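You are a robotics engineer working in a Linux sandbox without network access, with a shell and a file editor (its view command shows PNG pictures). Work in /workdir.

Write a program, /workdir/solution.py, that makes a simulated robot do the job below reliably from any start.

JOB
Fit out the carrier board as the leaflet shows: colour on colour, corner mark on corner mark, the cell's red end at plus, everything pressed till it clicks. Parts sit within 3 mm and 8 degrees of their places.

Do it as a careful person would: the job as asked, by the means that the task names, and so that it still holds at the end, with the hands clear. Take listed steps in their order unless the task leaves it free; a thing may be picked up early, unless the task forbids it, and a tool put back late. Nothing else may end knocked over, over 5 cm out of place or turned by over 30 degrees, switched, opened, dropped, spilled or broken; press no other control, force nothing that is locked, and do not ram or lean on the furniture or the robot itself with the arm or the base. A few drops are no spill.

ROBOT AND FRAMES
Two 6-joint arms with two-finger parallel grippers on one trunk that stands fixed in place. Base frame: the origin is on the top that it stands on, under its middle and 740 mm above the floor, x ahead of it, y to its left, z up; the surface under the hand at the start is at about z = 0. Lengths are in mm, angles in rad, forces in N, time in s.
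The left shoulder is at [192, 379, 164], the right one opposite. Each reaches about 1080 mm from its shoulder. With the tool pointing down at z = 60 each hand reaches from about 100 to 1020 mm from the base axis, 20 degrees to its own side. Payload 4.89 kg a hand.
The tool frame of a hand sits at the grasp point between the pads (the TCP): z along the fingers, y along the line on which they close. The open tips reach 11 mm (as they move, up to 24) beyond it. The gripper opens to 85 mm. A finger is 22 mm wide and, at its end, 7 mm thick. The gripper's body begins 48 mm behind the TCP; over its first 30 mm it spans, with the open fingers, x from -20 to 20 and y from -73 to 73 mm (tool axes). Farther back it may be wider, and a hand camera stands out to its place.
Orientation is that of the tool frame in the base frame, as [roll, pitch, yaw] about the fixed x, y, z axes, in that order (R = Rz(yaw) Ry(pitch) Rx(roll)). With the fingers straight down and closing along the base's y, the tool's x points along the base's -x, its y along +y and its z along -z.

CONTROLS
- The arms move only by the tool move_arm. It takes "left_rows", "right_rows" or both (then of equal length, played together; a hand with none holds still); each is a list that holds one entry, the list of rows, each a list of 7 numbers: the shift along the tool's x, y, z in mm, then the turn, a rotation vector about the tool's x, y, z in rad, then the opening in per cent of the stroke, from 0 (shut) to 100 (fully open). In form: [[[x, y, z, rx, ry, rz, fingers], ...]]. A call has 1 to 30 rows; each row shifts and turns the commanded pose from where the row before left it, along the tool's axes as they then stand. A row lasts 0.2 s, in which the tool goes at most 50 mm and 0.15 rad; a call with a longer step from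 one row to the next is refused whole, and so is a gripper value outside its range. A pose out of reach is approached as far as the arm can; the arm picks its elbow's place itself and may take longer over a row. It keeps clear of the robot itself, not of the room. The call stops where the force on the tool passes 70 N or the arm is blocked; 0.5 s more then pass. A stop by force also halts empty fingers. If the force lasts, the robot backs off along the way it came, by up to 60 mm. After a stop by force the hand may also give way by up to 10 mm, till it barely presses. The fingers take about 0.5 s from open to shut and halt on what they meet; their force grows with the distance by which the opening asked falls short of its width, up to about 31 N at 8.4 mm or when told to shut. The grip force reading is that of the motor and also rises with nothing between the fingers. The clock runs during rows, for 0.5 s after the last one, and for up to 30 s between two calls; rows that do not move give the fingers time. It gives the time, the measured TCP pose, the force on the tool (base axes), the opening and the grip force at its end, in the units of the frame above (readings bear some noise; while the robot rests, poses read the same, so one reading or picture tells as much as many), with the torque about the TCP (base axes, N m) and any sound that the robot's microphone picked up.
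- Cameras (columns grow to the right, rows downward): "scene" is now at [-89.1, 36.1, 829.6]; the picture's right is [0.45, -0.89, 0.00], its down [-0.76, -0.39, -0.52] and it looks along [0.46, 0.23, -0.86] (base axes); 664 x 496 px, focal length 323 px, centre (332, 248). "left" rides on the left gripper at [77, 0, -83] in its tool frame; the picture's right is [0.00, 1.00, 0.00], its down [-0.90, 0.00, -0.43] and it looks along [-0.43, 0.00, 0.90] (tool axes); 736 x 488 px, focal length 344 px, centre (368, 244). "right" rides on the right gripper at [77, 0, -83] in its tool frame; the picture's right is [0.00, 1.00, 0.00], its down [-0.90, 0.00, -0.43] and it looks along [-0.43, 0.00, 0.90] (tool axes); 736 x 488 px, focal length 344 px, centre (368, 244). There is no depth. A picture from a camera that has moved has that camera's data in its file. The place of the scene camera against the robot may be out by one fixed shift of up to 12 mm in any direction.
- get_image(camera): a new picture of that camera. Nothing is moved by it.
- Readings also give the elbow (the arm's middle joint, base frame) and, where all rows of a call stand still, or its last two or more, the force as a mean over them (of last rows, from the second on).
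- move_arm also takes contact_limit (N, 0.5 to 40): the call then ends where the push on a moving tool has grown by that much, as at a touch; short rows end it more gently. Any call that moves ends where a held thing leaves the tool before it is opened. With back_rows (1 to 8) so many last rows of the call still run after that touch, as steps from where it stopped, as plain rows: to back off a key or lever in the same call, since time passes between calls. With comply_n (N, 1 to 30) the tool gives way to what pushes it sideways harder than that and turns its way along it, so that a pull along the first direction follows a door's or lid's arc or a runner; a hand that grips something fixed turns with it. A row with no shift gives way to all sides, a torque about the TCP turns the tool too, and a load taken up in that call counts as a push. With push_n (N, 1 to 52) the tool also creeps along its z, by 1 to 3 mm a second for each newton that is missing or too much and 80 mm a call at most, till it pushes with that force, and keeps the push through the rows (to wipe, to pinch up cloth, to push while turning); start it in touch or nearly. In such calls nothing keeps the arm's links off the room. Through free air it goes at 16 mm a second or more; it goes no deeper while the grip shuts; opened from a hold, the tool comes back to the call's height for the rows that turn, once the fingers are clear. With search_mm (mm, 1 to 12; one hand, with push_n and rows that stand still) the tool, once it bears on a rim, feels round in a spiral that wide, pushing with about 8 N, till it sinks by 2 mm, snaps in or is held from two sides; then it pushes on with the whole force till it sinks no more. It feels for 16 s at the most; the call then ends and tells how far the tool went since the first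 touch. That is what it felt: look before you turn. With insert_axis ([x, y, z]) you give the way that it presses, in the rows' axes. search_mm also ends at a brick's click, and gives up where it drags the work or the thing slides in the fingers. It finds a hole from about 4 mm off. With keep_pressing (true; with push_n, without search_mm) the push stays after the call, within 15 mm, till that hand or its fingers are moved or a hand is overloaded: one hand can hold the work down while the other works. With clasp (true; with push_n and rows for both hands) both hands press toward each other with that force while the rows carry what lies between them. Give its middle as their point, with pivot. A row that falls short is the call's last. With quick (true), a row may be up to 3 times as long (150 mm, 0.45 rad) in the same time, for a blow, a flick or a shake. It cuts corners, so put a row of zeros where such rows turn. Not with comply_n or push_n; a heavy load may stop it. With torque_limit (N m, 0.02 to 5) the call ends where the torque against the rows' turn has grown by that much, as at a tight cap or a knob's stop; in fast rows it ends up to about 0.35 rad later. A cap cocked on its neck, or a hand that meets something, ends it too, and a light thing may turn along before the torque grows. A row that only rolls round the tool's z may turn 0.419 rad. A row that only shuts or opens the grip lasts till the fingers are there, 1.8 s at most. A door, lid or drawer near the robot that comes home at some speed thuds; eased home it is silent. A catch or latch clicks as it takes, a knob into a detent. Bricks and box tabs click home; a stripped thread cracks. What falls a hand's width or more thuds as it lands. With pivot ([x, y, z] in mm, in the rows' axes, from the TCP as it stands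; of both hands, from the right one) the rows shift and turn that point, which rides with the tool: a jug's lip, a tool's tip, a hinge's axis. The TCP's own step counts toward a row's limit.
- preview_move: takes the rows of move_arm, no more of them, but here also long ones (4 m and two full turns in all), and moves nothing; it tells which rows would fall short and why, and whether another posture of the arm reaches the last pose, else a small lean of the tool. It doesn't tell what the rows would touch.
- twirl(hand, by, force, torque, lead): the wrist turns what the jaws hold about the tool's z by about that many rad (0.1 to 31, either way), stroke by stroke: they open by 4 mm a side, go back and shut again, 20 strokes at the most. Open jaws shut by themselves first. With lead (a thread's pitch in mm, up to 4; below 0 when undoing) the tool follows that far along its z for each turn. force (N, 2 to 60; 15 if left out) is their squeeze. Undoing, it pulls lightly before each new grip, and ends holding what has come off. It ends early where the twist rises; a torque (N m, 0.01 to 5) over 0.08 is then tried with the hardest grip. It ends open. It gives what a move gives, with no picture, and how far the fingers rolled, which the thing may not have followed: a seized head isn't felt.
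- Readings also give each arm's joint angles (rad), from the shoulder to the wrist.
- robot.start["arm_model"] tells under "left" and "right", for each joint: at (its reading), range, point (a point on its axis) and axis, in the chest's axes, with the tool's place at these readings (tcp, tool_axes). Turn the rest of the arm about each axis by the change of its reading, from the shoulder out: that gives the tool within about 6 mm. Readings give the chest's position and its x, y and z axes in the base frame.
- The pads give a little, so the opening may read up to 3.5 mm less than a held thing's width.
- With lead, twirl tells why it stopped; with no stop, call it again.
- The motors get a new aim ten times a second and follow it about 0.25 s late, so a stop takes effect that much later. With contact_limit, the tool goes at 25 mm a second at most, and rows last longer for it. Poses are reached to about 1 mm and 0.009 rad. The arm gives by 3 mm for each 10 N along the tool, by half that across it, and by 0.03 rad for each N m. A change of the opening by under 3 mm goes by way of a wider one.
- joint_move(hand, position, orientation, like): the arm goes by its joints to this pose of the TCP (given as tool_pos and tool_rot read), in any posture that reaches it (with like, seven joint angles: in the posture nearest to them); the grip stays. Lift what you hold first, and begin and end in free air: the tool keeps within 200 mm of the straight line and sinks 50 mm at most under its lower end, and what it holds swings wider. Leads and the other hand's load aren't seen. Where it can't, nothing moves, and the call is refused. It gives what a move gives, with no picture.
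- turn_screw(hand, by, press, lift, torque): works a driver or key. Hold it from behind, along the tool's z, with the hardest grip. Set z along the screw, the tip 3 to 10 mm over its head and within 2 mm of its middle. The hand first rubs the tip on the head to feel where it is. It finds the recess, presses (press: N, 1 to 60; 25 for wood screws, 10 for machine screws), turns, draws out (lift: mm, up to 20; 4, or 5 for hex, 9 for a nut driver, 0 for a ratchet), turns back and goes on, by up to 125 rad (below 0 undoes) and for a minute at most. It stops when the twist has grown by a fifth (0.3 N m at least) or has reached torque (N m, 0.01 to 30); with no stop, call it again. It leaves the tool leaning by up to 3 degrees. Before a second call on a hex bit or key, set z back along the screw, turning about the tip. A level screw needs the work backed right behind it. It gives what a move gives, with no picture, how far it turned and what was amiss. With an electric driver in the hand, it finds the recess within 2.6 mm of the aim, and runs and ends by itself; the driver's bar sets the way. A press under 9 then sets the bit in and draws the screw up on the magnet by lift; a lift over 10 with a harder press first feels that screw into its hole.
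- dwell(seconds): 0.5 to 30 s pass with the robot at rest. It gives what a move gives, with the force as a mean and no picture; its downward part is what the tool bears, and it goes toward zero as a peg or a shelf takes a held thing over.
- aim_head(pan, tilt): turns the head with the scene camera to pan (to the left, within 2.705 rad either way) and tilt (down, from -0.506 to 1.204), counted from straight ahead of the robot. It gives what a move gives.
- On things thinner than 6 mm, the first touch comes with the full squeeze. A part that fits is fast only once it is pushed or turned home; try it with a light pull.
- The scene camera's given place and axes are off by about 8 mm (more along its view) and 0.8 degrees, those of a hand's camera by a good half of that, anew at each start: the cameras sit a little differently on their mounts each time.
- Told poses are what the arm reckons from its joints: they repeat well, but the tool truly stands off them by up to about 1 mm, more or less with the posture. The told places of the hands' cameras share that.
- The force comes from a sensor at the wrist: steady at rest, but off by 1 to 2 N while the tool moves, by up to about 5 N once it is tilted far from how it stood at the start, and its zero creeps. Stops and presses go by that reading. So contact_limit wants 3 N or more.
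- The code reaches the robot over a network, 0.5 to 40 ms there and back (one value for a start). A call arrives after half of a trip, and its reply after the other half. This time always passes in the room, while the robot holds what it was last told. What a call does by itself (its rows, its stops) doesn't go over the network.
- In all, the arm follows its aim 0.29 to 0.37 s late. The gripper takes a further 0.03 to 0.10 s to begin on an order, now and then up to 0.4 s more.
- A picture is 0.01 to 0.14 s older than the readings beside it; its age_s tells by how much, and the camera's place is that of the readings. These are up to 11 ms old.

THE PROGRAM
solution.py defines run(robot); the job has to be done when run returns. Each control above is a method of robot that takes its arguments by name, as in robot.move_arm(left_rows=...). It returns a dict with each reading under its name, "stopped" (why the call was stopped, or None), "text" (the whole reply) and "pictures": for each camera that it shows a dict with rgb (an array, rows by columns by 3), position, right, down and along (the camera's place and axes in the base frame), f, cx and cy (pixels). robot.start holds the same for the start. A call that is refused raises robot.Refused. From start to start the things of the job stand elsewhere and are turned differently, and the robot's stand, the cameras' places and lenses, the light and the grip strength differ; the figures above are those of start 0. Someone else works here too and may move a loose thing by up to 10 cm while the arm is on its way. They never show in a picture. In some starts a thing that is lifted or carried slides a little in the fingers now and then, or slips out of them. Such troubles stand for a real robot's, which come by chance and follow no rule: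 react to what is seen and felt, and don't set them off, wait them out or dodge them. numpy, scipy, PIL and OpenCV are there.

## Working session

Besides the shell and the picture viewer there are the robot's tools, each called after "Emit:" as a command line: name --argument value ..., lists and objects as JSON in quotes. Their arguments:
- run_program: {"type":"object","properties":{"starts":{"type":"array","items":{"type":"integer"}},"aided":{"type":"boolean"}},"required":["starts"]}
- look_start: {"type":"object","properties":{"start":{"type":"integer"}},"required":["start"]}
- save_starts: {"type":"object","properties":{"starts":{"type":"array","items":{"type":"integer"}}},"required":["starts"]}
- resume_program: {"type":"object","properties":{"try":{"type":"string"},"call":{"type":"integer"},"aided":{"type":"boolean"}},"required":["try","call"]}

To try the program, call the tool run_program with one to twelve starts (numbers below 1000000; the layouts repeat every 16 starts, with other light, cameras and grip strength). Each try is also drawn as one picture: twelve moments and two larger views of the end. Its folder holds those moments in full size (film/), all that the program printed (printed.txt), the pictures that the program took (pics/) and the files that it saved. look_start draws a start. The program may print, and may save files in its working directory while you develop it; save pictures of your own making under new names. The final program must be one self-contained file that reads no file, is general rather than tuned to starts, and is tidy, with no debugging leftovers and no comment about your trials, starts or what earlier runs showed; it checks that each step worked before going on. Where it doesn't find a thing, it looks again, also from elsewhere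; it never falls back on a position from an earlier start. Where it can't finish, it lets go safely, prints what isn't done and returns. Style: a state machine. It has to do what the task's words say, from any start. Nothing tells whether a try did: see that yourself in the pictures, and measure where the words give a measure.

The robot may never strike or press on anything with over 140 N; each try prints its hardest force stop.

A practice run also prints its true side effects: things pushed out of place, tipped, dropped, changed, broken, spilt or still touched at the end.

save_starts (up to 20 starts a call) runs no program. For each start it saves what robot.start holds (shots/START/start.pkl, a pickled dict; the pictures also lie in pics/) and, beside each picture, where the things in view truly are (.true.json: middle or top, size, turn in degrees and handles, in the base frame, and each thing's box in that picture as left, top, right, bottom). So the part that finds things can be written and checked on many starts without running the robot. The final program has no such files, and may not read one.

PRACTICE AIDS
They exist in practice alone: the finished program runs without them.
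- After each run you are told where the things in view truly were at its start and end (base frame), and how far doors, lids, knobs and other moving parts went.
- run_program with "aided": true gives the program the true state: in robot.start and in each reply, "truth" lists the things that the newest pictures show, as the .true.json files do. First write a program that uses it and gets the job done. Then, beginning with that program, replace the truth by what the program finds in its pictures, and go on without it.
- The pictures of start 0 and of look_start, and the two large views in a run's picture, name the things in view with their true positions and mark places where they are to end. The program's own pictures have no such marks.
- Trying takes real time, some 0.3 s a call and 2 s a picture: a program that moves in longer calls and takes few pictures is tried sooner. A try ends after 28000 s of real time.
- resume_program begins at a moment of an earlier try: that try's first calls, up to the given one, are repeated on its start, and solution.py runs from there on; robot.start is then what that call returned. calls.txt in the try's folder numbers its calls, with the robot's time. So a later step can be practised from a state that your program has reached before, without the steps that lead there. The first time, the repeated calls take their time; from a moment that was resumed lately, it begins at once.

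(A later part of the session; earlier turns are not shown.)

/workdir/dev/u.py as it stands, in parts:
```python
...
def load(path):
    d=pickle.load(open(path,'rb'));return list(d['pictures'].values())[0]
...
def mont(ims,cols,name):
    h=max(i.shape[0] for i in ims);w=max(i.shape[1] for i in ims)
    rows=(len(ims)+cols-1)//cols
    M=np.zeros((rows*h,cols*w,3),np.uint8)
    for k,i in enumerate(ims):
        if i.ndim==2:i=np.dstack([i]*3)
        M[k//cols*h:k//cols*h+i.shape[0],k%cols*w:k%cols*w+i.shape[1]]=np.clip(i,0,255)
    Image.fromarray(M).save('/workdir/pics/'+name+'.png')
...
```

View /workdir/pics/a.png

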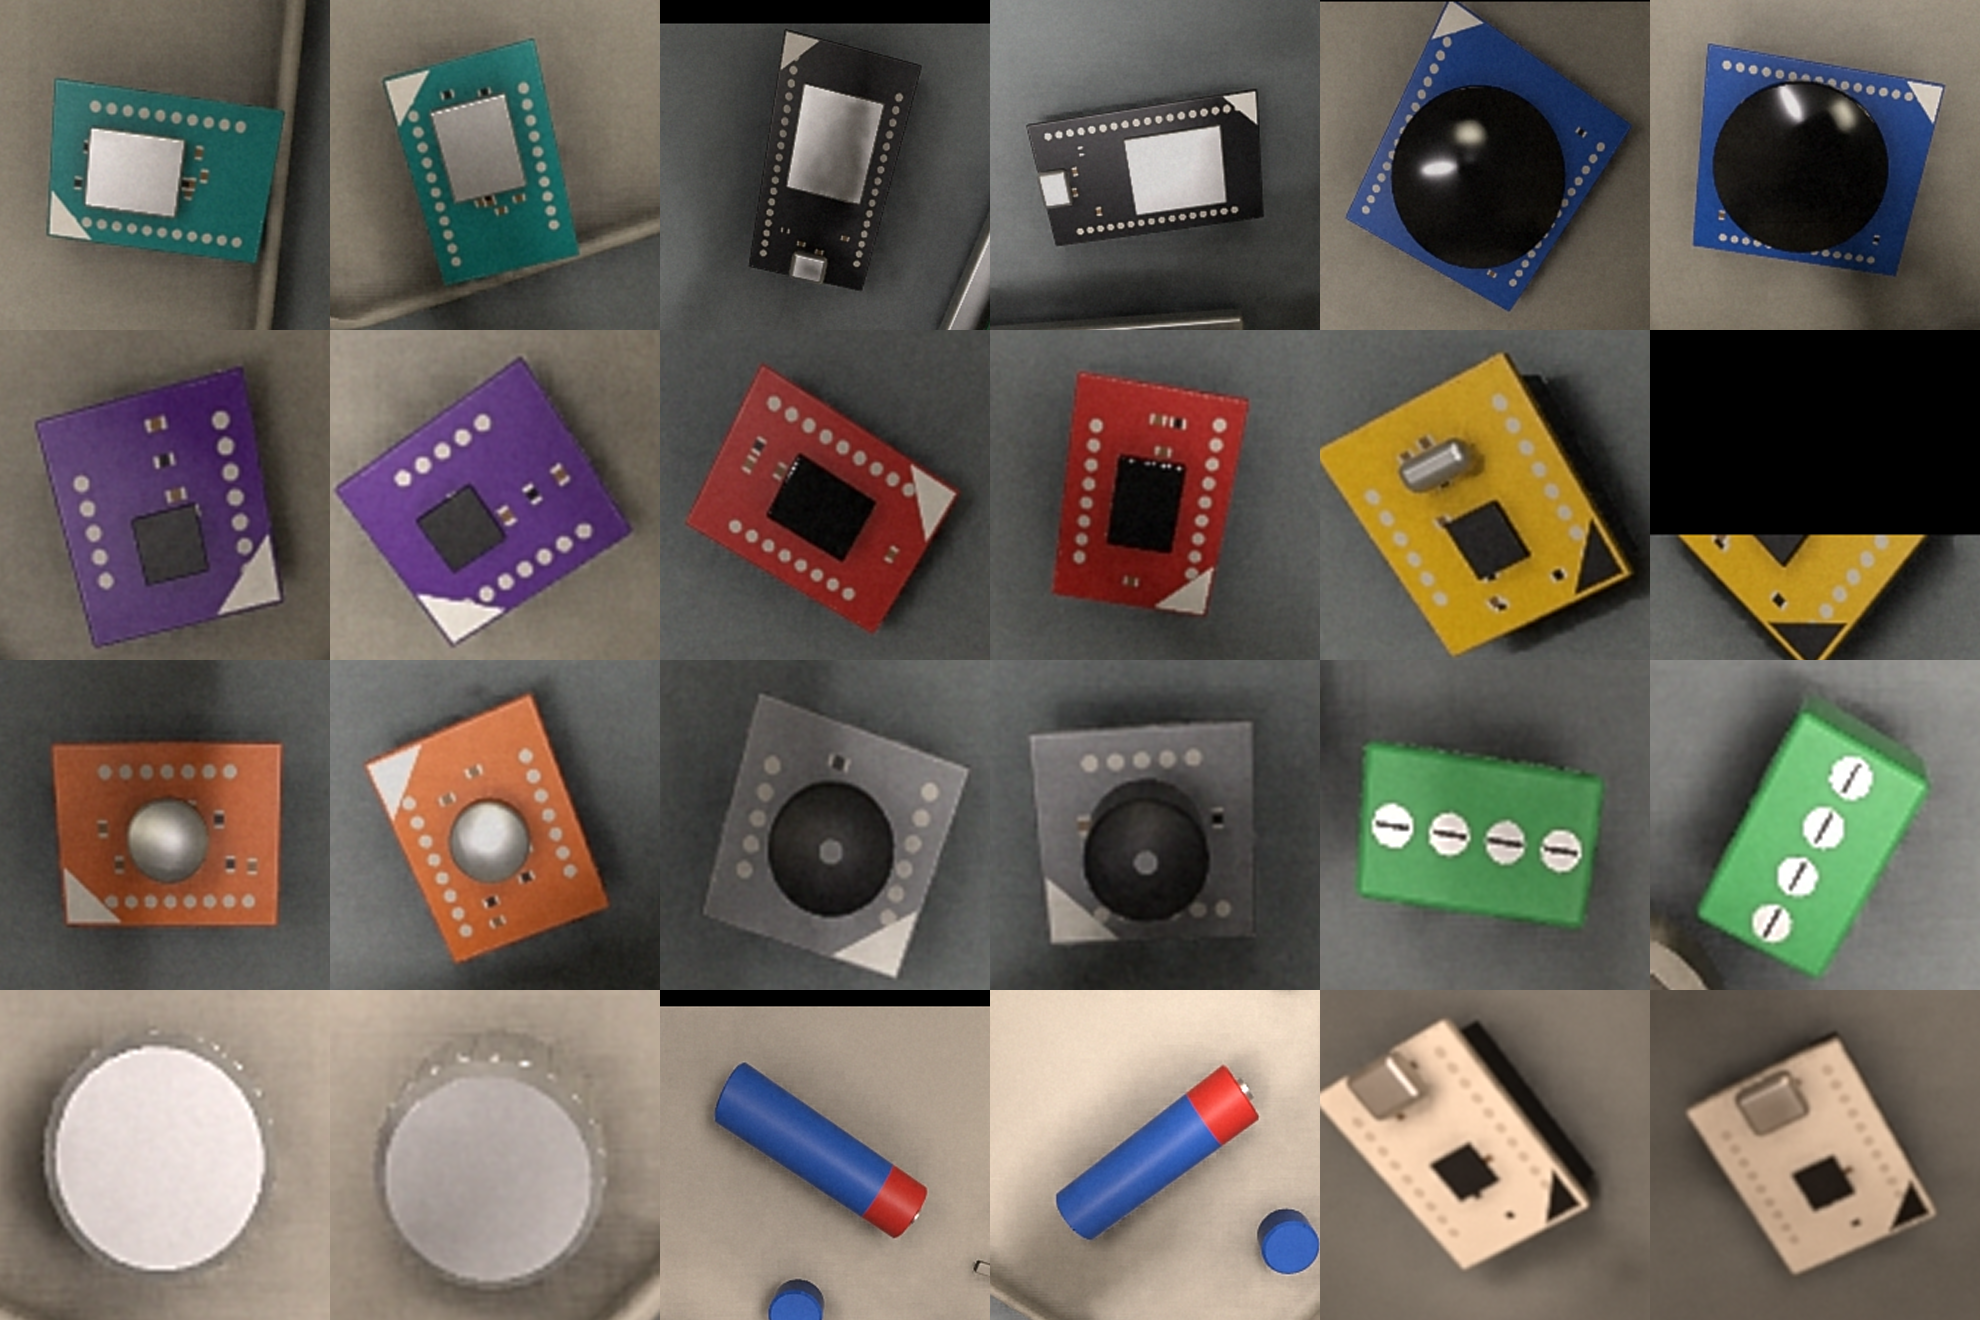

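```bash
cd /workdir && cut -c1-420 runs/006_start14/printed.txt | head -70; sed -n '/^def run/,$p' runs/006_start14/solution.py | head -60
```

```text
===== blue d
  ! 8.7 ["left hand out of reach, approached as far as the arm can: row 1 (row 1: the arm would meet the robot's body; short by 18.0 mm and 0.0 rad)"]
grip 0.0 35.2 [-0.5 -0.2  0.1] [287.3 391.4  50.5]
0.0 {'name': 'blue display module', 'centre': [287.0, 391.0, 11.0], 'size': [42.0, 46.0, 13.0], 'yaw': 52.0, 'tilt': 0, 'foot_top_z': [4.0, 17.0]}
target [339.6   8.8  18. ] [339.5   9.2  77. ] {'name': 'blue display module', 'centre': [287.0, 391.0, 11.0], 'size': [42.0, 46.0, 13.0], 'yaw': 52.0, 'tilt': 0, 'foot_top_z': [4.0, 17.0]}
   -21.3 [-0.1 -0.1  2. ];   -21.3 [ 0.  -0.3  3.4];   -21.3 [-1.   0.6  5.8];   -21.3 [-1.6  1.2  8.6];   -21.3 [-2.3  1.7 11.1];   -21.3 [-3.   1.9 13.6];   -21.3 [-3.5  2.9 16.5];
{'name': 'blue display module', 'centre': [287.0, 391.0, 11.0], 'size': [42.0, 46.0, 13.0], 'yaw': 52.0, 'tilt': 0, 'foot_top_z': [4.0, 17.0]}
===== purple
grip 24.0 44.0 [-0.4 -0.3  0.1] [262.  241.6  34.9]
24.0 {'name': 'purple motion sensor module', 'centre': [261.0, 241.0, 71.0], 'size': [22.0, 24.0, 12.0], 'yaw': -117.0, 'tilt': 2, 'foot_top_z': [64.0, 77.0]}
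target [340.9 -49.2  18. ] [340.9 -49.5  60.6] {'name': 'purple motion sensor module', 'centre': [341.0, -50.0, 36.0], 'size': [22.0, 24.0, 12.0], 'yaw': -88.0, 'tilt': 2, 'foot_top_z': [30.0, 43.0]}
   7.5 [-0.8  2.8  0.8];   7.5 [-0.7  2.7  0.6];   6.6 [-0.9  3.3  2.9];   6.4 [-1.3  3.5  3.4];   5.8 [-1.2  3.9  4.9];   5.3 [-2.   4.7  7.8];   5.3 [0.1 5.3 8.6];   5.1 [ 0.   5.6 10.8];   4.7 [-0.8  6.3 13. ];   4.3 [-0.7  6.5 13.5];   4.0 [-1.2  6.7 15.7];   3.7 [-2.   7.4 17.4];   3.5 [-4.4  7.5 18.9];   2.9 [-4.8  7.7 20.5];  ! 82.4 ['heard: snap']
   0.5 [-4.7  6.8 17.3];   0.4 [-3.9  7.3 18.5];   0.4 [-4.6  7.7 21.4];   0.0 [-5.8  7.7 22.6];   -0.1 [-6.2  8.3 25.8];   -0.1 [-6.6  8.9 28.5];   -0.1 [-6.8  9.1 30.9];   -0.6 [-6.8  8.7 31.8];   -0.9 [-6.6  6.6 32.7];   -1.1 [-7.3  7.4 35.3];
{'name': 'purple motion sensor module', 'centre': [341.0, -49.0, 25.0], 'size': [22.0, 24.0, 12.0], 'yaw': -88.0, 'tilt': 1, 'foot_top_z': [18.0, 31.0]}
===== red p
grip 21.9 43.2 [-0.2 -0.3  0.6] [463.  263.6  32.1]
21.9 {'name': 'red pulse sensor module', 'centre': [462.0, 264.0, 66.0], 'size': [22.0, 30.0, 12.0], 'yaw': -51.0, 'tilt': 0, 'foot_top_z': [60.0, 72.0]}
target [341.9 -96.2  18. ] [342.5 -96.2  62.3] {'name': 'red pulse sensor module', 'centre': [342.0, -96.0, 36.0], 'size': [22.0, 30.0, 12.0], 'yaw': -89.0, 'tilt': 0, 'foot_top_z': [30.0, 42.0]}
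   8.2 [-0.1  1.9  1.5];   7.8 [-0.8  3.4  2.4];   7.2 [-1.   4.4  4.2];   6.9 [-1.6  4.6  4.7];   6.6 [-1.6  5.2  7.4];   6.5 [0.2 5.1 7.7];   6.3 [0.3 6.2 9.7];   5.9 [-2.1  6.3 12.2];   5.6 [-1.4  7.  14. ];   5.5 [-1.9  7.  14.3];   5.3 [-1.6  7.9 16.8];   5.1 [-4.4  8.2 19.8];   4.9 [-5.4  8.6 22.1];   2.9 [-3.8  7.7 17.1];  ! 122.1 ['heard: snap']
   0.9 [-3.7  8.1 16.5];   0.8 [-4.   8.2 17.9];   0.7 [-4.5  8.7 20.3];   0.7 [-5.2  9.5 22.9];   0.6 [-5.9 10.4 25. ];   0.6 [-6.4 10.5 27.7];   0.5 [-6.8 11.2 30.3];   0.5 [-7.4 11.8 32.7];   0.4 [-8.  12.6 35.1];
{'name': 'red pulse sensor module', 'centre': [342.0, -95.0, 25.0], 'size': [22.0, 30.0, 12.0], 'yaw': -89.0, 'tilt': 0, 'foot_top_z': [18.0, 31.0]}
===== black
grip 30.0 43.9 [ 0.2 -0.5 -0.2] [148.9 139.6  30.5]
  ! 140.5 ['stopped in row 3 (left hand): the held thing left the tool; the commanded pose is now the measured one']
0.0 {'name': 'black processor module', 'centre': [107.0, 132.0, 7.0], 'size': [30.0, 52.0, 13.0], 'yaw': -170.0, 'tilt': 180, 'foot_top_z': [0.0, 13.0]}
target [337.3  72.8  18. ] [337.2  72.9  60. ] {'name': 'black processor module', 'centre': [107.0, 132.0, 7.0], 'size': [30.0, 52.0, 13.0], 'yaw': -170.0, 'tilt': 180, 'foot_top_z': [0.0, 13.0]}
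   -4.4 [-0.3 -0.4  1.5];   -4.4 [-1.1  0.3  5.7];   -4.4 [-2.1  0.6  9. ];   -4.4 [-2.4  1.3 11.4];   -4.4 [-2.8  1.  13.7];   -4.4 [-2.7  1.3 13.7];   -4.4 [-3.7  1.9 16.8];   -4.4 [-4.4  2.7 19.2];   -4.4 [-4.6  2.3 21.5];   -4.4 [-5.3  3.  24.5];   -4.4 [-5.9  3.5 27. ];   -4.4 [-7.1  4.2 31.1];   -4.4 [-7.7  5.  34.1];   -4.5 [-7.6  5.  34.5];   -4.5 [-8.6  5.6 38.4];
{'name': 'black processor module', 'centre': [107.0, 132.0, 7.0], 'size': [30.0, 52.0, 13.0], 'yaw': -170.0, 'tilt': 180, 'foot_top_z': [0.0, 13.0]}
===== green t
grip 13.2 43.2 [ 0.1 -0.1  0.2] [ 117.4 -144.    36. ]
13.2 {'name': 'green terminal block', 'centre': [117.0, -144.0, 70.0], 'size': [21.0, 13.0, 20.0], 'yaw': 162.0, 'tilt': 0, 'foot_top_z': [60.0, 80.0]}
target [223.  132.3  18. ] [223.  132.9  66.5] {'name': 'green terminal block', 'centre': [223.0, 132.0, 41.0], 'size': [21.0, 13.0, 20.0], 'yaw': -89.0, 'tilt': 0, 'foot_top_z': [31.0, 51.0]}
   1.6 [0.5 0.  2.8];   1.5 [ 0.3 -0.4  5.7];  ! 217.7 ['heard: snap']
   0.6 [-1.3 -1.2  6.2];   0.6 [-1.  -1.6  8.3];   0.6 [-1.3 -2.2 11. ];   0.6 [-1.5 -3.  13.4];   0.6 [-2.  -3.6 15.9];   0.6 [-2.5 -4.2 18.5];   0.6 [-2.9 -5.2 20.8];   0.6 [-3.4 -5.8 23.3];   0.5 [-3.5 -6.2 26.1];   0.5 [-3.9 -7.1 28.3];   0.5 [-4.2 -7.3 31.1];   0.5 [-4.4 -8.4 33.4];   0.5 [-5.  -9.2 35.5];
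{'name': 'green terminal block', 'centre': [223.0, 133.0, 29.0], 'size': [21.0, 13.0, 20.0], 'yaw': -89.0, 'tilt': 0, 'foot_top_z': [19.0, 39.0]}
===== knur
grip 18.1 43.8 [0.1 0.2 0.5] [ 390.3 -283.5   33.6]
18.1 {'name': 'knurled silver knob', 'centre': [390.0, -283.0, 72.0], 'size': [18.0, 18.0, 16.0], 'yaw': 85.0, 'tilt': 0, 'foot_top_z': [64.0, 80.0]}
target [224.7  50.4  18. ] [224.9  50.9  70. ] {'name': 'knurled silver knob', 'centre': [225.0, 51.0, 49.0], 'size': [18.0, 18.0, 16.0], 'yaw': 86.0, 'tilt': 0, 'foot_top_z': [41.0, 57.0]}
   7.9 [0.1 0.2 3.2];  ! 258.6 ['heard: snap']
   6.7 [-1.  -0.9  4.4];   6.7 [-0.9 -0.9  4.6];   6.7 [-1.  -1.4  9.4];   6.7 [-1.3 -2.5 12.1];   6.7 [-1.7 -3.  14.6];   6.7 [-2.3 -3.7 17.1];   6.7 [-2.3 -4.4 19.9];   6.6 [-3.  -5.2 22.2];   6.6 [-3.5 -5.8 25. ];   6.0 [-3.3 -5.7 24.8];   4.7 [-3.4 -5.5 24.7];   3.6 [-3.2 -5.8 24.8];   3.3 [-3.  -5.2 24.5];   2.3 [-3.2 -5.1 24.7];   1.5 [-3.2 -4.8 25.2];   0.7 [-2.6 -8.3 25.5];   -0.3 [-2.5 -9.  26.2];   -0.7 [-3
{'name': 'knurled silver knob', 'centre': [224.0, 51.0, 33.0], 'size': [18.0, 18.0, 16.0], 'yaw': 76.0, 'tilt': 0, 'foot_top_z': [25.0, 41.0]}
===== blue but
grip 13.5 43.7 [0.6 0.  0.7] [ 386.2 -331.9   31.2]
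13.5 {'name': 'blue button cap', 'centre': [386.0, -332.0, 69.0], 'size': [14.0, 14.0, 10.0], 'yaw': 80.0, 'tilt': 2, 'foot_top_z': [64.0, 74.0]}
target [227.4 -75.6  18. ] [227.5 -75.3  60.7] {'name': 'blue button cap', 'centre': [227.0, -75.0, 39.0], 'size': [14.0, 14.0, 10.0], 'yaw': -9.0, 'tilt': 2, 'foot_top_z': [34.0, 44.0]}
   5.6 [ 0.3 -0.3  3. ];   5.5 [-0.3 -0.6  6.2];   5.5 [-0.1 -0.7  6. ];   5.3 [-0.9 -1.6  9.1];  ! 307.5 ['heard: snap']
   4.4 [-2.1 -3.4 10.5];   4.4 [-2.4 -2.5 12.8];   4.4 [-2.4 -2.9 15.6];   4.4 [-3.1 -3.5 18.6];   4.3 [-3.5 -4.3 21.6];   4.3 [-4.3 -4.8 24.2];   4.3 [-5.  -5.3 27.3];   4.3 [-5.6 -5.8 30.1];   4.3 [-6.  -6.4 33. ];   4.2 [-6.4 -7.  35.5];
{'name': 'blue button cap', 'centre': [227.0, -75.0, 28.0], 'size': [14.0, 14.0, 10.0], 'yaw': -8.0, 'tilt': 0, 'foot_top_z': [23.0, 33.0]}
===== blue l
grip 14.0 43.9 [ 0.4 -0.3  1. ] [ 347.3 -335.4   31.5]
14.0 {'name': 'blue lithium cell', 'centre': [347.0, -335.0, 71.0], 'size': [50.0, 14.0, 14.0], 'yaw': 75.0, 'tilt': 5, 'foot_top_z': [63.0, 79.0]}
target [280.6  57.6  18. ] [280.7  57.7  65.7] {'name': 'blue lithium cell', 'centre': [281.0, 57.0, 45.0], 'size': [50.0, 14.0, 14.0], 'yaw': -89.0, 'tilt': 5, 'foot_top_z': [38.0, 53.0]}
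   10.3 [0.  2.6 1.8];   10.1 [-0.2  0.2  3.3];   9.8 [-0.6 -0.7  5.8];   9.4 [-1.2 -1.4  8. ];   9.3 [-0.9 -1.8  8.9];   9.1 [-1.7 -2.3 10.8];   8.6 [-2.  -2.7 13.2];   8.4 [-2.  -3.  13.8];   8.0 [-2.8 -3.2 15.8];  ! 351.2 ['heard: snap']
   4.9 [-1.9 -2.1 12.1];   4.4 [-1.7 -2.5 12.9];   4.4 [-2.1 -2.7 14.6];   4.3 [-2.2 -3.5 16.9];   4.2 [-2.7 -3.8 19.5];   4.1 [-3.5 -4.7 22.3];   4.0 [-3.7 -5.3 24.5];   2.8 [-3.6 -4.8 24.4];   2.7 [-4.  -2.4 24.2];   2.6 [-4.5 -2.8 26.7];   2.5 [-4.9 -3.4 29. ];   2.1 [-5.3 -4.  30.7];   1.3 [-5.8 -4.4 32.7];   1.3 [-6.1 -5.  34.2];   1.3 [-6.6 -5.6 37. ];
{'name': 'blue lithium cell', 'centre': [280.0, 58.0, 29.0], 'size': [50.0, 14.0, 14.0], 'yaw': -89.0, 'tilt': 9, 'foot_top_z': [21.0, 38.0]}
def run(robot):
    L=Arm(robot,'left');R=Arm(robot,'right')
    R.go([450,-450,300]);L.go([450,300,300])
    job(L,'blue d',(287,391),52,4,(12,52),42,pi/2,6.5,12)
    job(L,'purple',(262,241),-118,4,(70,52),24,pi,6.5,12)
    job(L,'red p',(463,264),-51,0,(116,52),22,-pi/2,7.5,12,(1,0))
    job(L,'black',(149,140),5,0,(-52,50),30,-pi/2,6.5,12,(0,1))
    L.go([450,300,200]);L.go([450,450,300]);R.go([400,-300,120])
    job(R,'green t',(117,-144),161,0,(-114,-62),13,pi,11,12)
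    job(R,'knur',(390,-283),-90,4,(-32,-62),18,-pi/2,5,23)
    job(R,'blue but',(386,-332),0,4,(94,-62),14,pi,2.5,16)
    job(R,'blue l',(347,-335),75,4,(-38,-6),14,pi,3,20)
```

```bash
cd /workdir && cat > dev/m3.py <<'E'
from u import *
ims=[load(f'../runs/006_start14/{k}_{s}.pkl')['rgb'] for k,s in [('purple70','d'),('blue_d12','d'),('green_t-114','d'),('knur-32','d'),('blue_but94','d'),('blue_l-38','d')]]
mont(ims,2,'b')
E
cd dev && python m3.py
```

```text
(no output)
```

View /workdir/pics/b.png

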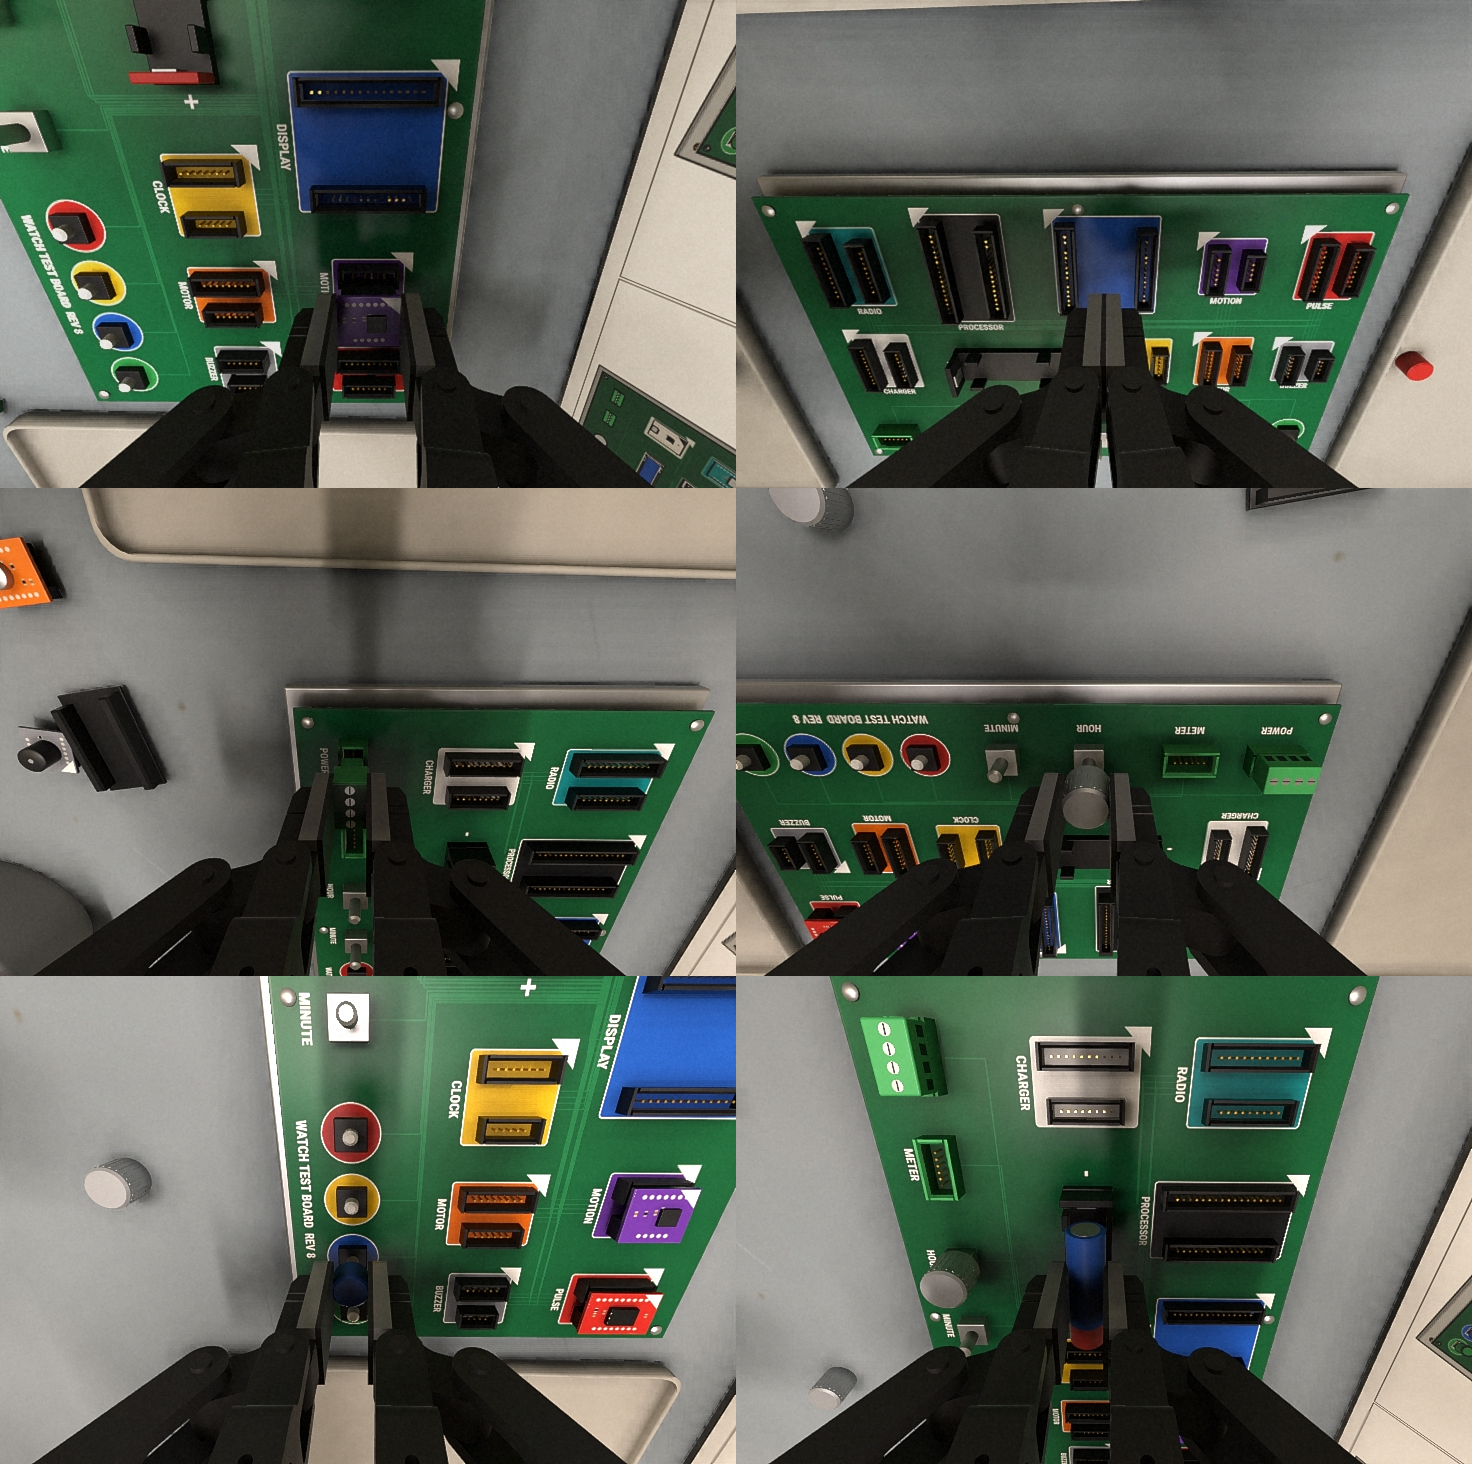

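```bash
cd /workdir && sed -n '/^def job\|^def carry\|^def run/,$p' runs/007_start1/solution.py | head -50; for s in 14 6; do echo S$s; grep -v "out of reach" runs/007_start$s/printed.txt | cut -c1-200 | head -32; done
```

```text
def run(robot):
    L=Arm(robot,'left');R=Arm(robot,'right')
    R.go([450,-450,300]);L.go([450,450,300])
    T=robot.start['truth'];k=0
    for A in (L,R):
        for t in T*2:
            n=t['name'];xy=np.array(t['centre'][:2]);d=xy-A.base
            if max(t['size'])>60 or ('module' in n)!=(A is L) or not 260<np.hypot(*d)<650 or xy[0]>490 or t['tilt']: continue
            az=np.arctan2(d[1],d[0]);y=np.radians(t['yaw'])
            opts=[(y,t['size'][1]),(y+pi,t['size'][1])]
            if 'module' in n and k%2: opts=[(y+pi/2,t['size'][0]),(y-pi/2,t['size'][0])]
            yaw,w=min(opts,key=lambda o:abs(abs(wrap(o[0]-az-pi))-(1.9 if np.hypot(*d)<320 else 0)))
            tip=11 if 'term' in n else 3;z=t['foot_top_z'][0]+tip+ext(w);k+=1
            A.go([*xy,100],yaw,w=w+12);u=find(A,n,xy,'a')
            if u is None or u['tilt'] or np.hypot(*(u['centre'][:2]-xy))>4: print('moved',n,fmt(t),fmt(u));continue
            xy=np.array(u['centre'][:2])
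            A.go([*xy,z+10],yaw);A.go([*xy,z]);soft=k%3==0;A.grip(w-4 if soft else 0);w0=A.w;z0=A.p[2]
            r=A.dz(-45,step=15)
            if not r['stopped']: r=A.go([*(xy+([350,0]-xy)*.7),z+45],step=30)
            if not r['stopped']: r=A.go([*xy,z+45],step=30)
            v=find(A,n,xy,'c%d'%k)
            print(k,n,'soft' if soft else 'hard',w,w0,A.w,'t',r['t'],'hand',(A.p-[*xy,z0]).round(1),'rel',v and ((np.array(v['centre'])-u['centre']-(A.p-[*xy,z0]))@A.R).round(1),v and (v['yaw']-u['yaw'],v['tilt']),'LOST' if r['stopped'] else '')
            if not r['stopped']: A.go([*xy,z+8]);A.dz(8,step=2,contact_limit=4)
            A.grip(w+10);A.go([*A.p[:2],100])
        A.go([450,A.base[1],300])
S14
  ! 15.3 ['stopped in row 3 (left hand): the held thing left the tool; the commanded pose is now the measured one']
1 teal radio module hard 36.0 36.5 36.5 t 15.3 hand [-0.3 -0.1 34.4] rel [-0.6  1.  -0.6] (-1.0, 4) LOST
2 black processor module hard 30.0 30.0 30.0 t 29.7 hand [-1.3 -0.7 44.9] rel [ 1.3 -0.2 -0.1] (0.0, 0) 
  ! 32.6 ["stopped in row 4 (left hand): the force on the tool changed by as much as was asked; the commanded pose now lies on the row's line, as far along as the tool got"]
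3 purple motion sensor module soft 24.0 24.0 24.0 t 46.4 hand [ 0.  -0.9 45. ] rel [-0.8  0.4 -1. ] (-1.0, 1) 
4 red pulse sensor module hard 22.0 21.9 21.9 t 63.0 hand [ 0.6 -0.1 46.1] rel [0.4 0.5 0.1] (1.0, 0) 
5 yellow clock module hard 26.0 25.9 25.9 t 82.5 hand [-0.7  0.  44.4] rel [ 1.4 -0.9  0.4] (1.0, 0) 
6 grey buzzer module soft 22.0 21.9 21.9 t 101.8 hand [-0.1  1.  46.3] rel [ 0.9 -0.3  0.3] (0.0, 0) 
moved teal radio module ([367.0, 429.0, 11.0], 174.0, 0) ([327.0, 492.0, 12.0], 94.0, 82)
  ! 121.3 ['stopped in row 3 (left hand): the held thing left the tool; the commanded pose is now the measured one']
8 black processor module hard 30.0 30.0 0.0 t 121.3 hand [121.1 -83.5  46.1] rel [ 14.2 -17.6  21.1] (5.0, 39) LOST
9 purple motion sensor module soft 24.0 24.0 24.0 t 135.1 hand [-0.4  0.3 45.4] rel [-0.3  0.9  0.4] (0.0, 1) 
10 red pulse sensor module hard 22.0 21.9 21.9 t 151.8 hand [ 0.8 -0.6 45.9] rel [-0.5  0.3 -0.1] (0.0, 0) 
11 yellow clock module hard 26.0 25.9 25.9 t 171.7 hand [-0.6  0.2 45.7] rel [ 0.9 -0.1  0.7] (-2.0, 0) 
12 grey buzzer module soft 22.0 21.9 21.9 t 191.0 hand [-0.3 -0.6 46. ] rel [ 0.6  0.6 -0. ] (-1.0, 0) 
13 green terminal block hard 13.0 13.2 12.7 t 212.5 hand [ 1.1 -0.9 45.1] rel [-0.9  0.2  0.1] (0.0, 1) 
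14 knurled silver knob hard 18.0 17.6 17.6 t 231.4 hand [ 0.1 -0.4 44.5] rel [ 0.4  0.5 -0.5] (0.0, 0) 
15 knurled silver knob soft 18.0 18.1 18.1 t 248.7 hand [-0.2 -0.3 41.1] rel [-0.3 -0.2  0.1] (0.0, 1) 
  ! 251.2 ["stopped in row 4 (right hand): the force on the tool changed by as much as was asked; the commanded pose now lies on the row's line, as far along as the tool got"]
16 blue button cap hard 14.0 14.0 14.0 t 265.6 hand [ 0.  -0.2 45.4] rel [-0.2  0.  -0.6] (0.0, 2) 
moved blue lithium cell ([347.0, -335.0, 11.0], 75.0, 0) ([346.0, -334.0, 11.0], 75.0, 10)
18 green terminal block soft 13.0 13.2 12.7 t 288.9 hand [-0.4  0.4 44.8] rel [ 0.4 -0.6 -0.2] (0.0, 0) 
19 knurled silver knob hard 18.0 17.6 17.6 t 307.8 hand [-0.1  0.7 46.2] rel [0.6 0.4 0.2] (1.0, 0) 
20 knurled silver knob hard 18.0 18.1 18.1 t 325.1 hand [-0.7  0.1 41.3] rel [ 0.  -0.7 -0.7] (0.0, 2) 
  ! 327.6 ["stopped in row 4 (right hand): the force on the tool changed by as much as was asked; the commanded pose now lies on the row's line, as far along as the tool got"]
21 blue button cap soft 14.0 14.0 14.0 t 341.4 hand [ 0.6 -0.1 46. ] rel [-1.1 -0.2  0. ] (18.0, 0) 
  ! 344.0 ["stopped in row 4 (right hand): the force on the tool changed by as much as was asked; the commanded pose now lies on the row's line, as far along as the tool got"]
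moved blue lithium cell ([347.0, -335.0, 11.0], 75.0, 0) ([346.0, -334.0, 11.0], 75.0, 10)
S6
1 black processor module hard 52.0 52.2 52.2 t 17.1 hand [-0.4  0.2 44.9] rel [-0.1  0.4 -0.1] (0.0, 0) 
2 purple motion sensor module hard 22.0 21.8 21.8 t 38.3 hand [ 0.2  0.1 45.6] rel [-0.1  0.2 -0.4] (-1.0, 1) 
  ! 51.6 ['stopped in row 3 (left hand): the held thing left the tool; the commanded pose is now the measured one']
3 yellow clock module soft 26.0 25.9 21.5 t 51.6 hand [-0.3  0.7 18.2] rel [ 0.5  0.8 18.2] (0.0, 0) LOST
4 black processor module hard 30.0 30.0 30.0 t 65.7 hand [ 0.3  0.3 44.8] rel [ 0.4  0.6 -0.2] (0.0, 0) 
5 purple motion sensor module hard 24.0 24.1 24.1 t 83.3 hand [ 0.4 -0.1 45. ] rel [-1.   0.2 -0. ] (0.0, 0) 
6 yellow clock module soft 26.0 25.9 25.9 t 101.7 hand [ 1.1  0.2 42.7] rel [-0.7  0.6 -0.3] (0.0, 3) 
  ! 104.1 ["stopped in row 4 (left hand): the force on the tool changed by as much as was asked; the commanded pose now lies on the row's line, as far along as the tool got"]
7 green terminal block hard 13.0 0.0 0.0 t 121.7 hand [-0.9 -0.2 45.3] rel [94.1 -6.8 45.3] (-9.0, 0) 
8 green terminal block hard 13.0 12.9 12.9 t 137.5 hand [ 0.7 -0.8 45.3] rel [-0.4  0.   0.3] (0.0, 1) 
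  ! 140.3 ["stopped in row 4 (right hand): the force on the tool changed by as much as was asked; the commanded pose now lies on the row's line, as far along as the tool got"]
9 knurled silver knob soft 18.0 17.8 17.8 t 155.1 hand [ 0.7 -0.3 45.2] rel [0.3 0.3 0.2] (0.0, 0) 
moved green terminal block ([322.0, -325.0, 14.0], 82.0, 0) ([327.0, -231.0, 14.0], 73.0, 0)
11 green terminal block hard 13.0 13.3 13.3 t 172.1 hand [ 0.3 -0.3 44.3] rel [0.4 0.1 0.3] (0.0, 2) 
  ! 175.0 ["stopped in row 4 (right hand): the force on the tool changed by as much as was asked; the commanded pose now lies on the row's line, as far along as the tool got"]
12 knurled silver knob soft 18.0 17.8 17.8 t 189.8 hand [ 0.5  0.  46.6] rel [-1.  -0.6 -0.4] (0.0, 0) 
  ! 192.6 ["stopped in row 4 (right hand): the force on the tool changed by as much as was asked; the commanded pose now lies on the row's line, as far along as the tool got"]
```

```bash
cd /workdir && cat > dev/truth.py <<'E'
import json,glob,numpy as np
def things(n):
    out=[]
    for f in sorted(glob.glob(f'/workdir/shots/{n}/pics/*.true.json')):
        d=json.load(open(f));d=d if isinstance(d,list) else d.get('things',d)
        for t in d:
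            if not any(t['name']==u['name'] and np.linalg.norm(np.subtract(t.get('centre',t.get('top')),u.get('centre',u.get('top'))))<5 for u in out): out.append(t)
    return out
if __name__=='__main__':
  allp=[]
  for n in range(16):
    T=things(n);
    for t in things(n+16):
        if not any(t['name']==u['name'] and np.linalg.norm(np.subtract(t['centre'],u['centre']))<5 for u in T):T.append(t)
    big=[t for t in T if max(t['size'])>60]
    print(n,[(t['name'][:12],[int(v) for v in t['centre']],int(t['yaw'])) for t in big],len(T)-len(big))
E
cd dev && python truth.py
```

```text
0 [('green carrie', [502, 318, 18], -135)] 16
1 [('green carrie', [382, -59, 18], -89), ('module tray', [370, 230, 6], -90), ('test board l', [662, -64, 133], -88), ('knob tray', [370, -370, 6], -90)] 17
2 [('green carrie', [380, -66, 18], -98), ('test board l', [655, -122, 133], -91)] 15
3 [('green carrie', [316, 529, 18], -144)] 16
4 [('green carrie', [380, 27, 18], -94)] 15
5 [('green carrie', [369, -57, 18], -93), ('test board l', [637, -115, 133], -87)] 16
6 [('green carrie', [352, 21, 18], 95)] 16
7 [('green carrie', [300, 87, 18], 178), ('test board l', [653, 34, 133], -88), ('module tray', [370, 330, 6], -90), ('knob tray', [370, -270, 6], -90)] 12
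8 [('green carrie', [381, -57, 18], -93)] 15
9 [('green carrie', [371, 132, 18], -89), ('test board l', [658, 116, 133], -89), ('module tray', [370, 430, 6], -90)] 17
10 [('green carrie', [377, -124, 18], -180), ('test board l', [650, -13, 133], -90), ('module tray', [370, 230, 6], -90)] 14
11 [('green carrie', [380, 30, 18], -90), ('test board l', [649, 42, 133], -86)] 14
12 [('green carrie', [311, -87, 18], 164), ('test board l', [655, -70, 133], -90)] 14
13 [('green carrie', [312, 77, 18], -176), ('test board l', [655, 30, 133], -90)] 16
14 [('green carrie', [287, 20, 18], -89), ('test board l', [542, -42, 133], -88)] 15
15 [('green carrie', [380, -20, 18], -90), ('test board l', [651, -65, 133], -91)] 15
```

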